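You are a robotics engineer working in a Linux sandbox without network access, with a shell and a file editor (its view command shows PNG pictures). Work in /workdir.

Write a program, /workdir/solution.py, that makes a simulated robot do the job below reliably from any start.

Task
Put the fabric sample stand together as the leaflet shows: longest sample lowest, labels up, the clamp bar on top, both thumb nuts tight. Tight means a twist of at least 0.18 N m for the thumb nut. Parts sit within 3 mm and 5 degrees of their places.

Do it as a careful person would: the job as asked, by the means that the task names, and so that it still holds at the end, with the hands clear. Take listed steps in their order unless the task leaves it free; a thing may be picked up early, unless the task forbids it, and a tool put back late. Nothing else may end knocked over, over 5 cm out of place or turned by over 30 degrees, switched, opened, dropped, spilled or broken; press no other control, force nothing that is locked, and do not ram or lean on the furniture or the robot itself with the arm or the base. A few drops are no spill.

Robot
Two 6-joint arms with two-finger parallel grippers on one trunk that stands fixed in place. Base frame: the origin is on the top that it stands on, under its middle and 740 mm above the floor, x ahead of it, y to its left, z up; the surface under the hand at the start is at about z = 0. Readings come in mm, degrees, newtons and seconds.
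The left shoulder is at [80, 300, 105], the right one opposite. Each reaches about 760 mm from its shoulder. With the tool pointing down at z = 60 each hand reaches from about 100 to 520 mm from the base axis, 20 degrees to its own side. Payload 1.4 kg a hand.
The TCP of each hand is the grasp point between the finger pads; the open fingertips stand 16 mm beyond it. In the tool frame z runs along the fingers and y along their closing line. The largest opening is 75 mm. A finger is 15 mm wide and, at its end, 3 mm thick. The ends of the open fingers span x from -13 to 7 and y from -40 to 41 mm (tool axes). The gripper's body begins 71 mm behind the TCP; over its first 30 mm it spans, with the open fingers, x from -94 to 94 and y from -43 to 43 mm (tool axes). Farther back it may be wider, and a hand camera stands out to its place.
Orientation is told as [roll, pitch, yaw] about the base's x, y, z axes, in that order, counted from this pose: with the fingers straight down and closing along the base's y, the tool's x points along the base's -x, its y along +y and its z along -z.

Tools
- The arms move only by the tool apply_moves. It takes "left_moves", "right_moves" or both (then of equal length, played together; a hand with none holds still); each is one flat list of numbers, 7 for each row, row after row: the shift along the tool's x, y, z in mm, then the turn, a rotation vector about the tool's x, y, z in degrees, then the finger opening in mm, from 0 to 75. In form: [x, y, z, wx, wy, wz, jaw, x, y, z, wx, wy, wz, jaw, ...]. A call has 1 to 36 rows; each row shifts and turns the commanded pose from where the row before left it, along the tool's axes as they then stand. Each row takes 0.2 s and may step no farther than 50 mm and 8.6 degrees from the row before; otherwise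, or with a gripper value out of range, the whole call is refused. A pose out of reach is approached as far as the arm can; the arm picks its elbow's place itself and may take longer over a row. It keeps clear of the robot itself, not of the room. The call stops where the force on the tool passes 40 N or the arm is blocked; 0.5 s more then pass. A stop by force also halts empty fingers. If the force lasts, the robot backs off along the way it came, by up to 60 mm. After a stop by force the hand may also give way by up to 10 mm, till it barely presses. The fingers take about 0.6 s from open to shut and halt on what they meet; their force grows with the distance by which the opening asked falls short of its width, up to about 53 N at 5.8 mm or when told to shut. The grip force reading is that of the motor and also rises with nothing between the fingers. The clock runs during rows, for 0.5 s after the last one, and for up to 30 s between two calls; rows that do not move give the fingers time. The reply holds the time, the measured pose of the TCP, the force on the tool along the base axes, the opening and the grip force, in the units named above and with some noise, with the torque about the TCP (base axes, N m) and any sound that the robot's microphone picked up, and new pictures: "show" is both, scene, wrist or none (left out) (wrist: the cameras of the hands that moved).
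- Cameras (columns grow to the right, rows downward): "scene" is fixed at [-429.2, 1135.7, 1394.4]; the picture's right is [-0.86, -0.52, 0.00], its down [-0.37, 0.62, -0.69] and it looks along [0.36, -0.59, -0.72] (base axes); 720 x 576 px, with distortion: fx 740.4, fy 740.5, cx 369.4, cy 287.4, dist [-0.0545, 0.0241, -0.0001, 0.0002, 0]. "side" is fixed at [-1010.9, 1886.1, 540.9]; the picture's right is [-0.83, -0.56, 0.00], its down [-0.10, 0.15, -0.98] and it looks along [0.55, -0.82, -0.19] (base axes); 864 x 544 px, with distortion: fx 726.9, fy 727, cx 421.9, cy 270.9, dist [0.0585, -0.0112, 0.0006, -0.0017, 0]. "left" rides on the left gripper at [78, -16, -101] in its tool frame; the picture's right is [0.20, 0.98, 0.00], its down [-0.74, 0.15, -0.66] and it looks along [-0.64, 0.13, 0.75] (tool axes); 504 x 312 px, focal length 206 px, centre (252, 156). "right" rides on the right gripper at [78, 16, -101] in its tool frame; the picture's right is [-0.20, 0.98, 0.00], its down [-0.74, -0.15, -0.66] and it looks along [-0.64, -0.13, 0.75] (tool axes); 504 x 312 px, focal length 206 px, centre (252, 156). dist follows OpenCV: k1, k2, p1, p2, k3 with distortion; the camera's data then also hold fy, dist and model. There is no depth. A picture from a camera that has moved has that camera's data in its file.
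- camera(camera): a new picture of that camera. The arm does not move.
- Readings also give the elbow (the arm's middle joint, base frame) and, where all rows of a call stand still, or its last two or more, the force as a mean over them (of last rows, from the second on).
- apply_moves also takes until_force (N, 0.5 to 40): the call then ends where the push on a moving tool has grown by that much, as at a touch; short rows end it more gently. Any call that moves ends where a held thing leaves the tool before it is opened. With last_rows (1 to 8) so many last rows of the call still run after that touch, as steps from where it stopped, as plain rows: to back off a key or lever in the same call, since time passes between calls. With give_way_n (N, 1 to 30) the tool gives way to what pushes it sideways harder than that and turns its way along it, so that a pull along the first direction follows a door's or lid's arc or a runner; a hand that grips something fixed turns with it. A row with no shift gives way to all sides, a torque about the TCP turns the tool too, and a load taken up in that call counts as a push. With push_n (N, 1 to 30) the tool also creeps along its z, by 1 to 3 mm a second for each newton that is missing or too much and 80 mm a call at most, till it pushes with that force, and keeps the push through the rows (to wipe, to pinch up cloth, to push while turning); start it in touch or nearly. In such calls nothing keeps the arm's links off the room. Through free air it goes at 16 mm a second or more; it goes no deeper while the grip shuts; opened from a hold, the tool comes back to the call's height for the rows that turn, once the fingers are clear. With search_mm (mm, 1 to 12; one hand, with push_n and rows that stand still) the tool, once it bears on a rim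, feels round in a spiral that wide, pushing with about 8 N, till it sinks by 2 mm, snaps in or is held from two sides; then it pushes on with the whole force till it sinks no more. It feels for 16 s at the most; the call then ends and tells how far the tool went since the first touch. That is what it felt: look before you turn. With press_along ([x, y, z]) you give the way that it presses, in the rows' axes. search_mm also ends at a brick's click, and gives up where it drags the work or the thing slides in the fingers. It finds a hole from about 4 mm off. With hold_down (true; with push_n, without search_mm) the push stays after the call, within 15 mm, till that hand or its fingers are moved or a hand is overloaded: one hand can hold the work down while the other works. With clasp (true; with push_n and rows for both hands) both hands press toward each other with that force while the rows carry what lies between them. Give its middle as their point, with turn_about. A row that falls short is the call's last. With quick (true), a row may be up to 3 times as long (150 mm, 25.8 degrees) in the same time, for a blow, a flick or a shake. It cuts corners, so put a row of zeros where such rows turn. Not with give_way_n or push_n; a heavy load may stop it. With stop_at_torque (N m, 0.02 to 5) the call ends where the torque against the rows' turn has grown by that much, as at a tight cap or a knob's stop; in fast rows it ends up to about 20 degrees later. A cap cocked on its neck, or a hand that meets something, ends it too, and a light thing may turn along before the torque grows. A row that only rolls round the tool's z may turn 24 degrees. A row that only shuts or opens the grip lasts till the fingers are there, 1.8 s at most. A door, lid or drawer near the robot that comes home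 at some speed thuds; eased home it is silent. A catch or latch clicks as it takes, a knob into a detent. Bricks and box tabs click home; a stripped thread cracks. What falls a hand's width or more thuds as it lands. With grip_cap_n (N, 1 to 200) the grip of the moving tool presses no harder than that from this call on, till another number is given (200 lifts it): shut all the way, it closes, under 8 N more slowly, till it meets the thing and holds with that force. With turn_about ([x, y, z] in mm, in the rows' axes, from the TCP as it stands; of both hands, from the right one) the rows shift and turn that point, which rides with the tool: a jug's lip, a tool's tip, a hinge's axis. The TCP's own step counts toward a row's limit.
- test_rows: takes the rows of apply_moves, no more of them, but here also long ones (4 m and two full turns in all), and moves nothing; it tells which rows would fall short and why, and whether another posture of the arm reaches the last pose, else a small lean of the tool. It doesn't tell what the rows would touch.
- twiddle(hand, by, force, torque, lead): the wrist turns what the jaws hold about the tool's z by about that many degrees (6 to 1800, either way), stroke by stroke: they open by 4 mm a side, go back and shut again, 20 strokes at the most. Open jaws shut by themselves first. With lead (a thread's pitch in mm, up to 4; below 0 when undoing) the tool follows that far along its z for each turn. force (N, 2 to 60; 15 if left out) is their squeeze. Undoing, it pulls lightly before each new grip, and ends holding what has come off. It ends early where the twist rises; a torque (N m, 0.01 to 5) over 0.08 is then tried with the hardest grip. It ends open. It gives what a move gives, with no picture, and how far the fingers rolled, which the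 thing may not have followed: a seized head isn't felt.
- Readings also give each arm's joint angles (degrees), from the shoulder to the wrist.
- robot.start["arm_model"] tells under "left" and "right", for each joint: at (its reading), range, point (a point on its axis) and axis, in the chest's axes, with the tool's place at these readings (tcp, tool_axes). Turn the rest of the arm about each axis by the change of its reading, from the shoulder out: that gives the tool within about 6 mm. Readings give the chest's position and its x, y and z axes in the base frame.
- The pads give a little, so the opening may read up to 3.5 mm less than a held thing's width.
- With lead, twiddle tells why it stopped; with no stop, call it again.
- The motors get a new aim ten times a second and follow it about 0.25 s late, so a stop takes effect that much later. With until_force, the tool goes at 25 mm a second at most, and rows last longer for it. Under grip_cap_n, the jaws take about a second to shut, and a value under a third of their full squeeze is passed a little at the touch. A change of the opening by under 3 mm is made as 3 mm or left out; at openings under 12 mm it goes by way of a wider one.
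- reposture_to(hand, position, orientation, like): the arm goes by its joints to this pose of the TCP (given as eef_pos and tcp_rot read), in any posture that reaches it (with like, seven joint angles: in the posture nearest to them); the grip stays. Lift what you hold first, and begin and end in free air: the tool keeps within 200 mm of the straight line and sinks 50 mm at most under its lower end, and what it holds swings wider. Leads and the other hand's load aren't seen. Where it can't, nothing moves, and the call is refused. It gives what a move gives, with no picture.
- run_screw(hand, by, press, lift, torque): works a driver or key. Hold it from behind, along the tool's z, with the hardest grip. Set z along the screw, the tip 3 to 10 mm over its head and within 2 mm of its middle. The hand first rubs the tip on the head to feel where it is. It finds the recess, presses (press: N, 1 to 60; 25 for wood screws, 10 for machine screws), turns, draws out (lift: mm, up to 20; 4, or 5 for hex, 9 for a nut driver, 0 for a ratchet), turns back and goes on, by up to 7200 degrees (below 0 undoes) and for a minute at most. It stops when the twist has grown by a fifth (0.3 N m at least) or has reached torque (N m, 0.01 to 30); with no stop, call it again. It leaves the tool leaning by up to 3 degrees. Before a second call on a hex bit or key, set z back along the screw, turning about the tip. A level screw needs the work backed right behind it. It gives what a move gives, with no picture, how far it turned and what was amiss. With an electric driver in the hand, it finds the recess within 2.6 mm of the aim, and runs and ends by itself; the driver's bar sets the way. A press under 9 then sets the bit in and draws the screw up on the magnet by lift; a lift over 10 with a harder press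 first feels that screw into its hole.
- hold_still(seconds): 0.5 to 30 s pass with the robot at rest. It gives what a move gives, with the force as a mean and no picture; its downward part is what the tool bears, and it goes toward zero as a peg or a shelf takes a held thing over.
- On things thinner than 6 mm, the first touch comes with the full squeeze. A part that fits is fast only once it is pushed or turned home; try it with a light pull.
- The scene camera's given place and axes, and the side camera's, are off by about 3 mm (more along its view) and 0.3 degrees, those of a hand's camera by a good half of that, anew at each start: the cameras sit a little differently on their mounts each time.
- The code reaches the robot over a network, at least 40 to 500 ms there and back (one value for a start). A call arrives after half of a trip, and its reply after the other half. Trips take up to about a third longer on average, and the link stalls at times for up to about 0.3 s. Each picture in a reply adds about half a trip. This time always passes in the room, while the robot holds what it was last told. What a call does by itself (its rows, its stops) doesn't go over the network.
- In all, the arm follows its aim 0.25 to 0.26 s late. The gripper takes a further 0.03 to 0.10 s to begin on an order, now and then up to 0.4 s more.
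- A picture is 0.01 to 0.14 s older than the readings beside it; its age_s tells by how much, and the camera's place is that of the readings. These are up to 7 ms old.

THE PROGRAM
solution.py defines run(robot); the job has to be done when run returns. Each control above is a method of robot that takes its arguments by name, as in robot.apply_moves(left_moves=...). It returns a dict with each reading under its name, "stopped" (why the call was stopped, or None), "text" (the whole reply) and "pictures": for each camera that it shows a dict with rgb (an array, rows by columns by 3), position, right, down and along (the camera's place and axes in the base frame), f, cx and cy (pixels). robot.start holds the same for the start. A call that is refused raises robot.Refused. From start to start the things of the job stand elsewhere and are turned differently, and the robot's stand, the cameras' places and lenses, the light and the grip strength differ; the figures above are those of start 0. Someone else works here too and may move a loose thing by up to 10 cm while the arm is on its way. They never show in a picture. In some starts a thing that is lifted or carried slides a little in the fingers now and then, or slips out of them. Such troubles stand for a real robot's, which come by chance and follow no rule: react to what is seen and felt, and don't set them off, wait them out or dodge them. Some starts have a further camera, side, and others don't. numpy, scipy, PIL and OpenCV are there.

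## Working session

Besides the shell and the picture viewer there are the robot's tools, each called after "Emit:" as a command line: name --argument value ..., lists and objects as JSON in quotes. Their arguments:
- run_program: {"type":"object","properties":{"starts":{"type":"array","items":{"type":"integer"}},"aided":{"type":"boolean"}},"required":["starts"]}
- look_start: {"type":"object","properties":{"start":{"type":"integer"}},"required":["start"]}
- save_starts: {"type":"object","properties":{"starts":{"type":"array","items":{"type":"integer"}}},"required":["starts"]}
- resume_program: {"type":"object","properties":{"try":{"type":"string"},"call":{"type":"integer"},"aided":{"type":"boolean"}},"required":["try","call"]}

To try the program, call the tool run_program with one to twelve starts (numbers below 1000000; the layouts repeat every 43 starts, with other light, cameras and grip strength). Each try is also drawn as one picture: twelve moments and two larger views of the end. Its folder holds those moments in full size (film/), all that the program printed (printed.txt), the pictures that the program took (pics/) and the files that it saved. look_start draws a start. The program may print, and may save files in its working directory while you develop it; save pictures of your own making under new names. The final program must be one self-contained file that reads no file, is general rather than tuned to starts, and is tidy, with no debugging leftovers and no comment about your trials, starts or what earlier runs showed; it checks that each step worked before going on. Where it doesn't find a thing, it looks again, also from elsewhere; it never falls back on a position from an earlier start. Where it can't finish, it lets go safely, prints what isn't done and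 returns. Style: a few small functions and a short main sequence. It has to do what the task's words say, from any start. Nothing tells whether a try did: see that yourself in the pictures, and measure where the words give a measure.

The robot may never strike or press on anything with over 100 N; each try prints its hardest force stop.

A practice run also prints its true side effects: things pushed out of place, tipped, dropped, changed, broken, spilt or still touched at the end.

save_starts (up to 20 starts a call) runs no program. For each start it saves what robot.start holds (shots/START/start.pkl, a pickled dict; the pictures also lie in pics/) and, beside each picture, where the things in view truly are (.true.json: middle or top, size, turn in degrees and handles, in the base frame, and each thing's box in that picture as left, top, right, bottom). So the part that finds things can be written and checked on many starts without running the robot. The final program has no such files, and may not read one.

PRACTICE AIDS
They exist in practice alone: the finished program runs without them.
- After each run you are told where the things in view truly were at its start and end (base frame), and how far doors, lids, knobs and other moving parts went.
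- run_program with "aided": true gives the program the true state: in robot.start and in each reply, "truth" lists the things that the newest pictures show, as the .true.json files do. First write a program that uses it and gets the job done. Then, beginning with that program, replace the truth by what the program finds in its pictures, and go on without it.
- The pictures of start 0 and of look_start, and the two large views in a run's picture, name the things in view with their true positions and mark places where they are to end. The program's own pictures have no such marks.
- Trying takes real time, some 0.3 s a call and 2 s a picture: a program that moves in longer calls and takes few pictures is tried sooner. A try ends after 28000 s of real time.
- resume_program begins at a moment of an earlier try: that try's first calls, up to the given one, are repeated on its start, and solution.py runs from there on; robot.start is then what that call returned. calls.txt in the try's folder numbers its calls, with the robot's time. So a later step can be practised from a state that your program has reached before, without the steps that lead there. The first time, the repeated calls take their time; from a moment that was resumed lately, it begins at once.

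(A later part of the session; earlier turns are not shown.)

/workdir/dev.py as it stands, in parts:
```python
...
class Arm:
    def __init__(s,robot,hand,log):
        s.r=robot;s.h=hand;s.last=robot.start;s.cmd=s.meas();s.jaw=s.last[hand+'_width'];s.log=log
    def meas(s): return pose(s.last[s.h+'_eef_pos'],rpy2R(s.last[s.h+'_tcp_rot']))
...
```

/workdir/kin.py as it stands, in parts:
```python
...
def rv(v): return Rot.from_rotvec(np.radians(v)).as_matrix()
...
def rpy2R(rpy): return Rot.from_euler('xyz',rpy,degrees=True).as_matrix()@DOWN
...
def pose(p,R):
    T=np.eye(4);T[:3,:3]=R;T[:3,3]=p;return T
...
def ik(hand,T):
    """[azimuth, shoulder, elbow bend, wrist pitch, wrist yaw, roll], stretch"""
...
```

Emit:
run_program --starts '[0,43]'

```text
start 0: the program ran to its end; ended at 296 s after 206 calls; force stops 0; side effects: none; picture: runs/005_start0/film.png
truly, at the start (base frame, mm): fabric sample middle [326.0, -241.0, 4.0], turned -90.0 degrees; fabric sample middle [351.0, 142.0, 4.0], turned -87.0 degrees; fabric sample middle [382.0, 447.0, 4.0], turned 46.0 degrees; fabric sample middle [361.0, -112.0, 4.0], turned -113.0 degrees; fabric sample middle [425.0, 258.0, 4.0], turned -91.0 degrees; fabric sample middle [448.0, -393.0, 4.0], turned -140.0 degrees; fabric sample middle [239.0, -382.0, 4.0], turned 53.0 degrees; clamp bar middle [121.0, -56.0, 5.0], turned 132.0 degrees; thumb nut middle [84.0, 121.0, 9.0], turned -24.0 degrees; thumb nut middle [500.0, -70.0, 9.0], turned -24.0 degrees; sample stand foot middle [365.0, 20.0, 49.0], turned -90.0 degrees; sample stand leaflet middle [662.0, 22.0, 133.0], turned -90.0 degrees
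truly, at the end (base frame, mm): fabric sample middle [326.0, -241.0, 4.0], turned -90.0 degrees; fabric sample middle [351.0, 142.0, 4.0], turned -87.0 degrees; fabric sample middle [382.0, 447.0, 4.0], turned 46.0 degrees; fabric sample middle [361.0, -112.0, 4.0], turned -113.0 degrees; fabric sample middle [425.0, 258.0, 4.0], turned -91.0 degrees; fabric sample middle [448.0, -393.0, 4.0], turned -140.0 degrees; fabric sample middle [239.0, -382.0, 4.0], turned 53.0 degrees; clamp bar middle [121.0, -56.0, 5.0], turned 132.0 degrees; thumb nut middle [84.0, 121.0, 9.0], turned -24.0 degrees; thumb nut middle [500.0, -70.0, 9.0], turned -24.0 degrees; sample stand foot middle [365.0, 20.0, 49.0], turned -90.0 degrees; model tree middle [340.0, 820.0, 32.0], turned -90.0 degrees; model armchair middle [255.0, 820.0, 26.0], turned -90.0 degrees
[] []

start 43: the program crashed; ended at 0 s after 1 calls; force stops 0; side effects: none; picture: runs/005_start43/film.png
truly, at the start (base frame, mm): fabric sample middle [326.0, -241.0, 4.0], turned -90.0 degrees; fabric sample middle [351.0, 142.0, 4.0], turned -87.0 degrees; fabric sample middle [382.0, 447.0, 4.0], turned 46.0 degrees; fabric sample middle [361.0, -112.0, 4.0], turned -113.0 degrees; fabric sample middle [425.0, 258.0, 4.0], turned -91.0 degrees; fabric sample middle [448.0, -393.0, 4.0], turned -140.0 degrees; fabric sample middle [239.0, -382.0, 4.0], turned 53.0 degrees; clamp bar middle [121.0, -56.0, 5.0], turned 132.0 degrees; thumb nut middle [84.0, 121.0, 9.0], turned -24.0 degrees; thumb nut middle [500.0, -70.0, 9.0], turned -24.0 degrees; sample stand foot middle [365.0, 20.0, 49.0], turned -90.0 degrees; sample stand leaflet middle [662.0, 22.0, 133.0], turned -90.0 degrees
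truly, at the end (base frame, mm): fabric sample middle [326.0, -241.0, 4.0], turned -90.0 degrees; fabric sample middle [351.0, 142.0, 4.0], turned -87.0 degrees; fabric sample middle [382.0, 447.0, 4.0], turned 46.0 degrees; fabric sample middle [361.0, -112.0, 4.0], turned -113.0 degrees; fabric sample middle [425.0, 258.0, 4.0], turned -91.0 degrees; fabric sample middle [448.0, -393.0, 4.0], turned -140.0 degrees; fabric sample middle [239.0, -382.0, 4.0], turned 53.0 degrees; clamp bar middle [121.0, -56.0, 5.0], turned 132.0 degrees; thumb nut middle [84.0, 121.0, 9.0], turned -24.0 degrees; thumb nut middle [500.0, -70.0, 9.0], turned -24.0 degrees; sample stand foot middle [365.0, 20.0, 49.0], turned -90.0 degrees; sample stand leaflet middle [662.0, 22.0, 133.0], turned -90.0 degrees
Traceback (most recent call last):
  File "solution.py", line 10, in run
    jgo(A,tool([400,sg*290,150],0,15))
    ~~~^^^^^^^^^^^^^^^^^^^^^^^^^^^^^^^
  File "/workdir/dev.py", line 44, in jgo
    return arm.play(P,**kw)
           ~~~~~~~~^^^^^^^^
  File "/workdir/dev.py", line 16, in play
    s.last=s.r.apply_moves(**{s.h+'_moves':s.rows(poses,jaw)},**kw)
           ~~~~~~~~~~~~~~~^^^^^^^^^^^^^^^^^^^^^^^^^^^^^^^^^^^^^^^^^
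Refused: 75.2 is not a number from 0 to 75
```

```bash
ls /workdir/runs
```

```text
004_start0
005_start0
005_start43
```

```bash
cd /workdir; sed -i "s/s.jaw=s.last\[hand+'_width'\]/s.jaw=min(75,s.last[hand+'_width'])/" dev.py; python3 - <<'E'
from dev import *
log=pickle.load(open('runs/005_start0/log.pkl','rb'))
cur=None
for l in log[1:]:
    h=l['hand'];r=l['reply'];M=pose(r[h+'_eef_pos'],rpy2R(r[h+'_tcp_rot']))
    qc=ik(h,l['cmd'])[0];qm=ik(h,M)[0]
    if l['tag'][0]=='j':
        j=int(l['tag'][1])
        if cur!=(h,j): print();print(h,j,end=': ');cur=(h,j)
        print(f"{l['tag'][3:]}:{qm[j]-qc[j]:.2f}",end=' ')
    else:
        if cur: print(); cur=None
        print(h[0],l['tag'],qc.round(0),qm-qc,'ja',np.array(r[h+'_joint angles'])[[1,3,4]]-qm[1:4])
E
```

```text
Traceback (most recent call last):
  File "<stdin>", line 7, in <module>
IndexError: string index out of range
```

```bash
cd /workdir; python3 - <<'E'
from dev import *
log=pickle.load(open('runs/005_start0/log.pkl','rb'))
cur=None
for l in log[1:]:
    h=l['hand'];r=l['reply'];M=pose(r[h+'_eef_pos'],rpy2R(r[h+'_tcp_rot']))
    qc=ik(h,l['cmd'])[0];qm=ik(h,M)[0]
    if l['tag'][:1]=='j':
        j=int(l['tag'][1])
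        if cur!=(h,j): print();print(h,j,end=': ');cur=(h,j)
        print(f"{l['tag'][3:]}:{qm[j]-qc[j]:.2f}",end=' ')
    else:
        if cur: print(); cur=None
        print(h[0],l['tag'],qc.round(0),qm-qc,'ja',np.array(r[h+'_joint angles'])[[1,3,4]]-qm[1:4])
E
```

```text
l  [-2. 11. 86. 68.  0.  2.] [ 0.44  1.18 -0.8   1.21 -0.57 -0.52] ja [ 0.02 -0.13  0.12]
l foot [-44.  26.  70.  69.  14.  42.] [-0.08 -0.13 -0.73  0.29 -0.77 -0.52] ja [0.01 0.01 0.01]

left 0: 0.375:-0.32 0.75:-0.50 1.125:-0.51 1.5:-0.53 1.125:-0.15 0.75:0.06 0.375:0.31 0.0:0.54 -0.375:0.48 -0.75:0.57 -1.125:0.50 -1.5:0.30 0.0:-0.03 
left 1: 0.5:-0.62 1.0:-0.94 1.5:-1.23 2:-0.94 1.5:-0.54 1.0:-0.05 0.5:0.40 0:0.91 -0.5:1.40 -1.0:1.43 -1.5:1.38 -2:1.46 0:-0.44 
left 2: 0.5:-0.93 1.0:-0.80 1.5:-1.02 2:-0.89 1.5:-0.34 1.0:0.11 0.5:0.53 0:0.12 -0.5:0.66 -1.0:0.84 -1.5:0.12 -2:0.37 0:-1.12 
left 3: 0.5:-0.23 1.0:-0.59 1.5:-0.48 2:-0.62 1.5:0.15 1.0:0.65 0.5:1.03 0:0.83 -0.5:0.64 -1.0:1.13 -1.5:1.29 -2:1.30 0:-0.82 
left 4: 0.5:-0.86 1.0:-0.77 1.5:-1.01 2:-0.72 1.5:-0.23 1.0:0.27 0.5:0.56 0:0.70 -0.5:0.64 -1.0:0.73 -1.5:0.28 -2:0.52 0:-0.93 
left 5: 0.5:-0.56 1.0:-0.75 1.5:-0.78 2:-0.31 1.5:0.19 1.0:0.47 0.5:0.74 0:0.54 -0.5:0.73 -1.0:0.47 -1.5:0.78 -2:0.81 0:-0.44 
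l rand [  8.  -0. 100.  76.   2.  43.] [-0.4   0.81 -0.61 -0.45  0.66 -0.31] ja [-0.02 -0.05  0.04]
l rand [-29.  17.  75.  80. -16. -66.] [ 0.26 -0.61  0.2  -0.36  0.59  1.09] ja [-0.07  0.06 -0.04]
l rand [-13.   2.  97.  83.  -2. -15.] [-0.31  1.14 -1.09 -0.19 -0.81 -0.86] ja [ 0.02 -0.03 -0.  ]
l rand [-53.   9.  83.  78.   9.  -2.] [-0.19 -0.69  0.3   1.23 -0.93 -0.27] ja [ 0.04 -0.15  0.11]
l rand [-19.  18.  75.  81.   8. -37.] [ 0.09 -1.18  1.29 -0.8   0.37  0.78] ja [ 0.03 -0.08  0.09]
l rand [-41. -17. 111.  72.  -6. -47.] [ 0.22  0.54 -0.98  1.32  0.76  0.76] ja [-0.01  0.01 -0.03]
l rand [-57.  20.  70.  79.  18.  70.] [ 0.3  -0.79  0.76 -0.76 -0.75 -1.13] ja [0.   0.03 0.06]
l rand [-30.  12.  81.  73. -10. -64.] [-0.2   1.17 -0.87  0.87  0.69  1.38] ja [-0.   -0.02  0.09]
l rand [  1.  11.  81.  85. -19. -62.] [-0.    1.15 -0.63 -0.99  0.68 -0.28] ja [ 0.1  -0.17  0.09]
l rand [-27. -16. 110.  74.   9.  42.] [ 0.18  0.54 -0.77  0.76 -0.83 -0.89] ja [-0.08 -0.02  0.04]
l rand [-16.  17.  71.  85. -11. -30.] [-0.24 -0.75  0.61 -0.74  0.53  1.15] ja [ 0.01 -0.04  0.04]
l rand [-43.  25.  66.  74.   2.  10.] [ 0.12 -1.17  1.04  0.85 -1.   -1.29] ja [-0.01  0.06 -0.1 ]
l rand [ -7.   4.  88.  82.  -7. -35.] [-0.17  0.62 -0.57 -0.56  0.59  0.92] ja [0.   0.01 0.02]
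l rand [-53.  15.  81.  80.   2.   4.] [-0.05 -0.7   0.11  1.12 -0.72 -0.81] ja [ 0.05 -0.04  0.04]
l rand [-11.  19.  69.  85.  14.  33.] [-0.18 -1.1   1.24 -0.67 -0.64 -0.81] ja [-0.03  0.09 -0.06]
l rand [-23.  19.  79.  80.  -7.   1.] [ 0.28 -0.94 -0.67  0.59  0.71  1.07] ja [ 0.05 -0.02  0.  ]
l rand [ -5.  -6. 104.  69.  -1.  27.] [-0.59  1.03 -1.08  1.06 -0.53 -0.59] ja [ 0.01 -0.01  0.06]
l rand [-22.   2.  93.  74.   5. -28.] [ 0.34 -0.85  1.06 -0.81 -0.74  1.12] ja [ 0.1  -0.06  0.06]
l rand [  8. -14. 104.  83. -12. -50.] [-0.29  0.89 -1.4  -0.38  0.91  0.89] ja [ 0.02 -0.04  0.04]
l rand [-30. -12. 114.  54.  -1.   8.] [ 0.37 -0.18 -1.01  1.1  -0.96 -1.23] ja [ 0.    0.01 -0.04]
l rand [-20.  17.  81.  80.  -6.  65.] [-0.44 -1.07  1.02 -0.82  0.61 -0.85] ja [-0.08  0.07 -0.01]
l rand [-36.  29.  55.  82.  12.  31.] [ 0.27 -0.48 -0.05 -0.21 -1.    0.91] ja [-0.11  0.07 -0.07]
l  [ 23.  -7. 104.  67.  -1.  -3.] [-0.53  1.24 -0.86  0.8   0.85  1.19] ja [ 0.1  -0.09  0.1 ]
r  [ 2. 11. 86. 68. -0. -2.] [-0.37  1.07 -0.75  1.07  0.52  0.74] ja [-0.07  0.01  0.06]
r foot [ 48.  34.  57.  75. -15. -46.] [-0.14 -1.03  1.12 -1.01  1.17  1.2 ] ja [ 0.03 -0.08  0.08]

right 0: 0.375:-0.20 0.75:-0.49 1.125:-0.52 1.5:-0.52 1.125:-0.12 0.75:0.11 0.375:0.27 0.0:0.29 -0.375:0.38 -0.75:0.22 -1.125:0.29 -1.5:0.32 0.0:-0.23 
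right 1: 0.5:-1.31 1.0:-1.69 1.5:-1.41 2:-0.98 1.5:-0.54 1.0:-0.05 0.5:0.46 0:0.88 -0.5:1.35 -1.0:1.69 -1.5:1.39 -2:1.69 0:-0.14 
right 2: 0.5:-0.51 1.0:-0.20 1.5:-0.63 2:-0.71 1.5:-0.26 1.0:0.24 0.5:0.92 0:1.20 -0.5:1.19 -1.0:0.90 -1.5:0.57 -2:0.06 0:-0.71 
right 3: 0.5:-0.37 1.0:-0.77 1.5:-0.41 2:-0.58 1.5:0.12 1.0:0.52 0.5:1.04 0:1.08 -0.5:0.95 -1.0:0.66 -1.5:0.52 -2:0.76 0:-1.22 
right 4: 0.5:-0.01 1.0:-0.42 1.5:-0.80 2:-0.76 1.5:-0.17 1.0:0.26 0.5:0.75 0:0.96 -0.5:1.04 -1.0:0.48 -1.5:0.69 -2:0.91 0:-0.66 
right 5: 0.5:-0.12 1.0:-0.49 1.5:-0.72 2:-0.67 1.5:-0.13 1.0:0.28 0.5:0.53 0:0.74 -0.5:0.51 -1.0:0.74 -1.5:0.44 -2:0.78 0:-0.93 
r rand [ 13.  -4. 105.  73.  -1.  -2.] [ 0.08  0.81 -0.9   0.69 -0.89 -0.67] ja [-0.   -0.06  0.01]
r rand [ 53.   2.  92.  72. -13. -49.] [ 0.1  -0.8   0.68  0.87  0.8   0.99] ja [ 0.04 -0.08 -0.01]
r rand [ 15.   7.  86.  72. -13. -28.] [-0.17 -1.13  1.5   0.12  0.07 -0.79] ja [-0.03  0.04 -0.06]
r rand [ -3. -17. 109.  86.  11.  67.] [ 0.37  0.59 -0.5  -1.04 -1.01 -1.46] ja [ 0.08 -0.01  0.08]
r rand [ 48.  16.  76.  85.   9. -17.] [-0.2  -1.14  1.02  0.28  0.62  1.71] ja [-0.08  0.08 -0.04]
r rand [ 42.  -2. 102.  75.  -6.  12.] [ 0.71  0.72 -0.57  0.82  0.97 -1.41] ja [-0.06  0.02  0.05]
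r rand [ 50.   7.  92.  69.   5. -24.] [-0.05 -1.12  1.48  0.49 -1.06  0.94] ja [ 0.01 -0.01  0.02]
r rand [ 5.  2. 92. 68. 18. 66.] [ 0.11  0.76  0.67  0.81 -1.   -1.6 ] ja [ 0.    0.   -0.02]
r rand [ 47.   8.  93.  78.  -5. -11.] [-0.28 -1.18  0.16 -0.97  0.96  1.39] ja [ 0.05 -0.08  0.08]
r rand [ 57.  21.  68.  80. -12. -12.] [-0.38 -1.3   1.04 -0.73  1.12  0.84] ja [0.02 0.02 0.04]
r rand [49. -1. 97. 74. -6. 33.] [ 0.61  0.89 -0.57  0.55 -0.93 -1.33] ja [ 0.04 -0.07  0.03]
r rand [44. 30. 62. 74. 11. 48.] [ 0.18 -1.05  0.95  0.18 -0.78 -0.61] ja [ 0.09 -0.03  0.11]
r rand [ 51.  -3. 100.  72.  -4.  29.] [-0.67  0.88 -0.77  0.62  1.1   1.23] ja [ 0.01  0.03 -0.01]
r rand [16.  7. 94. 75. 20. 54.] [-0.04 -1.1   0.86 -0.38 -1.48 -0.74] ja [ 0.08 -0.12  0.08]
r rand [  4.   2.  99.  72.   7. -61.] [ 0.31  0.93 -0.52  0.42  0.51  1.25] ja [ 0.07 -0.03 -0.01]
r rand [ 9.  4. 95. 78. -6. 53.] [-0.31 -0.17  1.31 -0.76  0.7  -1.21] ja [ 0.05 -0.14  0.04]
r rand [29. -2. 96. 78.  0. -9.] [-0.39  0.81  0.21 -0.37 -0.63  1.53] ja [-0.06  0.02 -0.05]
r rand [40. 19. 73. 79. 12. 51.] [-0.3  -1.04  0.95 -0.61 -0.62 -1.04] ja [ 0.01 -0.01  0.04]
r rand [ 20.  -4.  95.  81.   3. -38.] [ 0.16  0.97 -0.68 -0.77  0.87  1.15] ja [-0.12  0.01  0.01]
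r rand [ 47.  10.  85.  77.  -3. -24.] [-0.14 -0.76  1.    0.53  0.87 -0.66] ja [ 0.03 -0.05  0.06]
r rand [ 17. -16. 112.  77.   8.  68.] [ 0.73  0.91 -0.98 -0.11 -1.02 -1.6 ] ja [-0.1   0.07  0.04]
r rand [ 43.  -4. 101.  74. -10.  -3.] [-0.51 -0.85  1.21  0.22  1.14  1.52] ja [-0.   -0.02 -0.03]
r  [-23.  -7. 104.  67.   1.   3.] [-0.02  0.61 -0.31  0.37 -0.7  -0.26] ja [ 0.04 -0.05  0.02]
```

```bash
cd /workdir; cat > vis.py <<'E'
from dev import *
import cv2,json,glob
def campose(c): 
    R=np.array([c['right'],c['down'],c['along']]).T
    u,_,vt=np.linalg.svd(R)
    return pose(c['position'],u@vt)
def proj(C,c,P):
    Q=(np.asarray(P,float)-C[:3,3])@C[:3,:3]
    z=np.maximum(Q[...,2],1e-3);x=Q[...,0]/z;y=Q[...,1]/z
    if c.get('dist') is not None:
        k1,k2,p1,p2,k3=c['dist'];r=np.minimum(x*x+y*y,2);g=1+k1*r+k2*r*r+k3*r**3
        x,y=x*g+2*p1*x*y+p2*(r+2*x*x),y*g+p1*(r+2*y*y)+2*p2*x*y
    return np.stack([c['f']*x+c['cx'],c.get('fy',c['f'])*y+c['cy']],-1),Q[...,2]
def truth(s):
    T={}
    for f in glob.glob(f'/workdir/shots/{s%43}/pics/*.true.json'):
        for th in json.load(open(f))['things']: T[(th['name'],tuple(th['centre']))]=th
    return list(T.values())
def boxes(s):
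    B=[]
    for t in truth(s):
        if t['name'] in('fabric sample','clamp bar','sample stand foot'):
            h=t['size'][2] if t['size'][2]<20 else 18
            B.append(dict(L=t['size'][1],W=t['size'][0],H=h,xy=np.array(t['centre'][:2]),yaw=t['yaw']+90.))
    return B
def bpose(b): return pose([*b['xy'],0],rv([0,0,b['yaw']]))
def drawbox(im,C,c,b,k,col=(0,255,0)):
    T=bpose(b);L,W,H=b['L']/2,b['W']/2,b['H']
    cs=np.array([[L,W,H],[L,-W,H],[-L,-W,H],[-L,W,H],[L,W,H]])
    for a,e in zip(cs,cs[1:]):
        P=np.linspace(a,e,20)@T[:3,:3].T+T[:3,3]
        uv,z=proj(C,c,P);uv=uv[z>20]
        if len(uv)>1: cv2.polylines(im,[np.int32(np.clip(uv,-3000,3000)*k*16)],False,col,1,cv2.LINE_AA,4)
E
python3 - <<'E'
from vis import *
log=pickle.load(open('runs/005_start0/log.pkl','rb'))
P=[l for l in log if l['tag']=='rand']
ims=[]
for l in [P[i] for i in (0,1,3,6,9,12,22,23,25,27,31,35)]:
    c=l['reply']['pictures'][l['hand']];im=cv2.resize(c['rgb'],None,fx=1.25,fy=1.25)
    for b in boxes(0): drawbox(im,campose(c),c,b,1.25)
    ims.append(im)
cv2.imwrite('v/m.png',np.vstack([np.hstack(ims[i:i+3]) for i in range(0,12,3)])[...,::-1])
E
```

```text
(no output)
```

View /workdir/v/m.png

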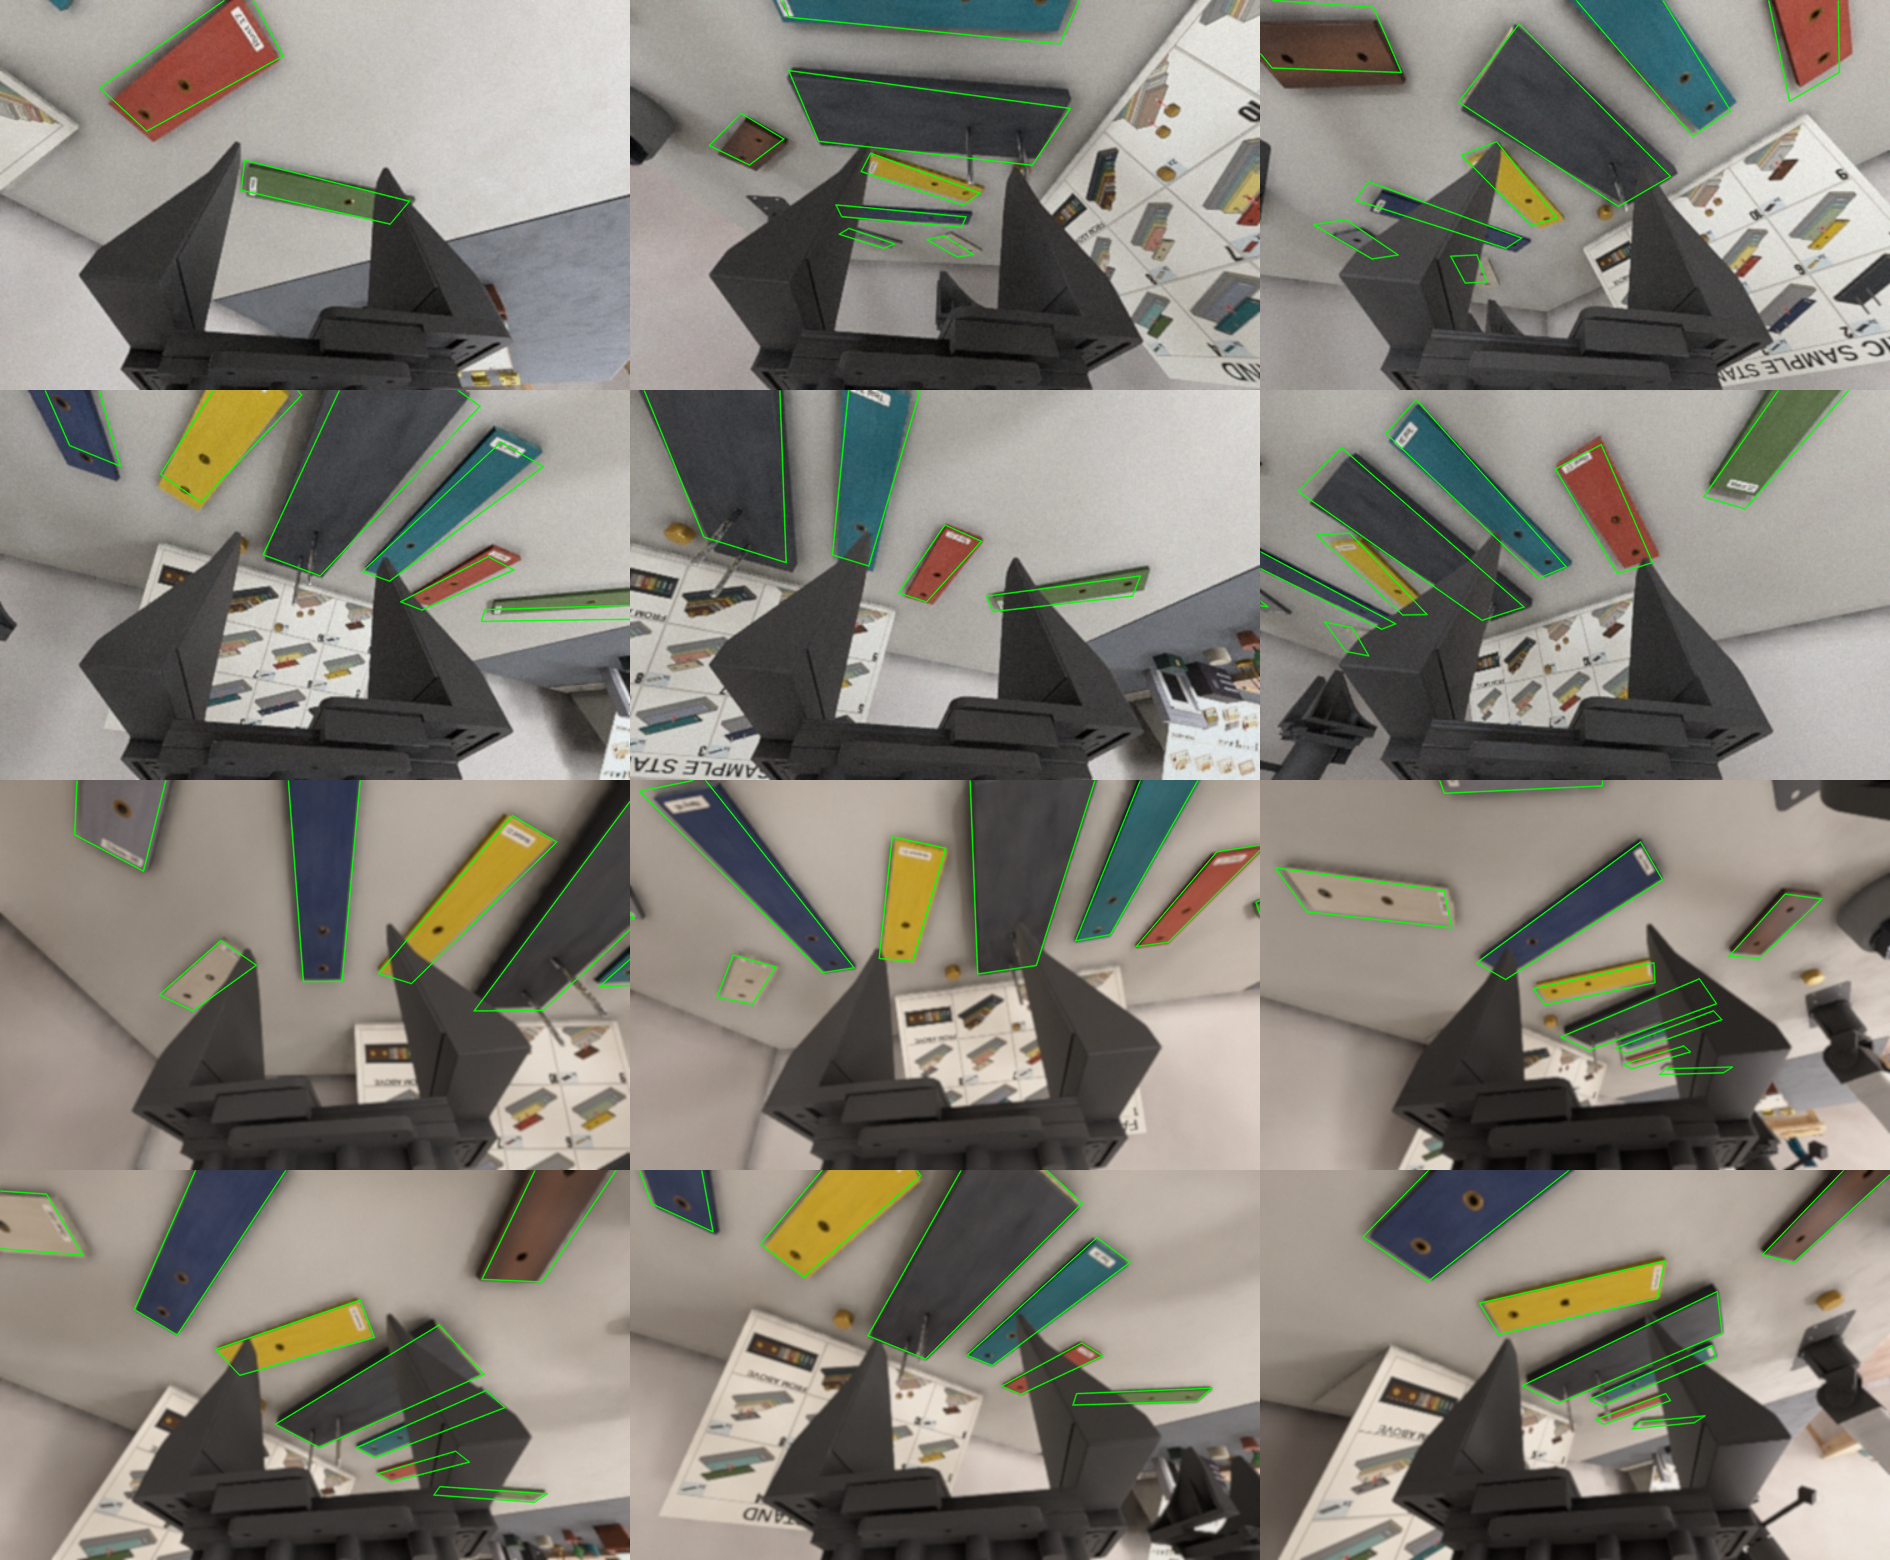

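```bash
cd /workdir; cat >> vis.py <<'E'
def hand_cam(reply,h):
    return np.linalg.inv(pose(reply[h+'_eef_pos'],rpy2R(reply[h+'_tcp_rot'])))@campose(reply['pictures'][h])
FINGER=np.array([[8,-1,18],[-14,-1,18],[8,5,18],[-14,5,18],[21,-1,-50],[21,30,-50],[-30,-1,-50],[-30,30,-50],[24,-1,-70],[24,30,-70],[-30,-1,-70],[-30,30,-70]],float)
BODY=np.array([[x,y,z] for x in(26,-94) for y in(-46,46) for z in(-66,-100)],float)
def grip_mask(c,M,jaw):
    m=np.zeros(c['rgb'].shape[:2],np.uint8)
    for P in ((FINGER+[0,jaw/2,0]),(FINGER+[0,jaw/2,0])*[1,-1,1],BODY):
        cv2.fillConvexPoly(m,cv2.convexHull(np.int32(proj(M,c,P)[0].round())),1)
    return m
E
python3 - <<'E'
from vis import *
log=pickle.load(open('runs/005_start0/log.pkl','rb'))
ims=[]
for h in('left','right'):
    P=[l['reply'] for l in log if l['tag']=='rand' and l['hand']==h]
    S=np.array([p['pictures'][h]['rgb'] for p in P]).astype(float)
    mx=np.percentile(S,85,axis=0).astype(np.uint8)
    M=hand_cam(P[0],h); print(M)
    m=grip_mask(P[0]['pictures'][h],M,75)
    im=cv2.resize(mx,None,fx=2,fy=2,interpolation=cv2.INTER_CUBIC)
    cs,_=cv2.findContours(cv2.resize(m,None,fx=2,fy=2),cv2.RETR_LIST,cv2.CHAIN_APPROX_NONE)
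    cv2.drawContours(im,cs,-1,(0,255,0));ims.append(im)
cv2.imwrite('v/m.png',np.hstack(ims)[...,::-1])
E
```

```text
[[   0.2    -0.74   -0.64   77.69]
 [   0.98    0.15    0.13  -16.65]
 [  -0.     -0.66    0.75 -100.43]
 [   0.      0.      0.      1.  ]]
[[  -0.2    -0.74   -0.64   77.92]
 [   0.98   -0.15   -0.13   15.96]
 [  -0.     -0.66    0.75 -100.57]
 [   0.      0.      0.      1.  ]]
```

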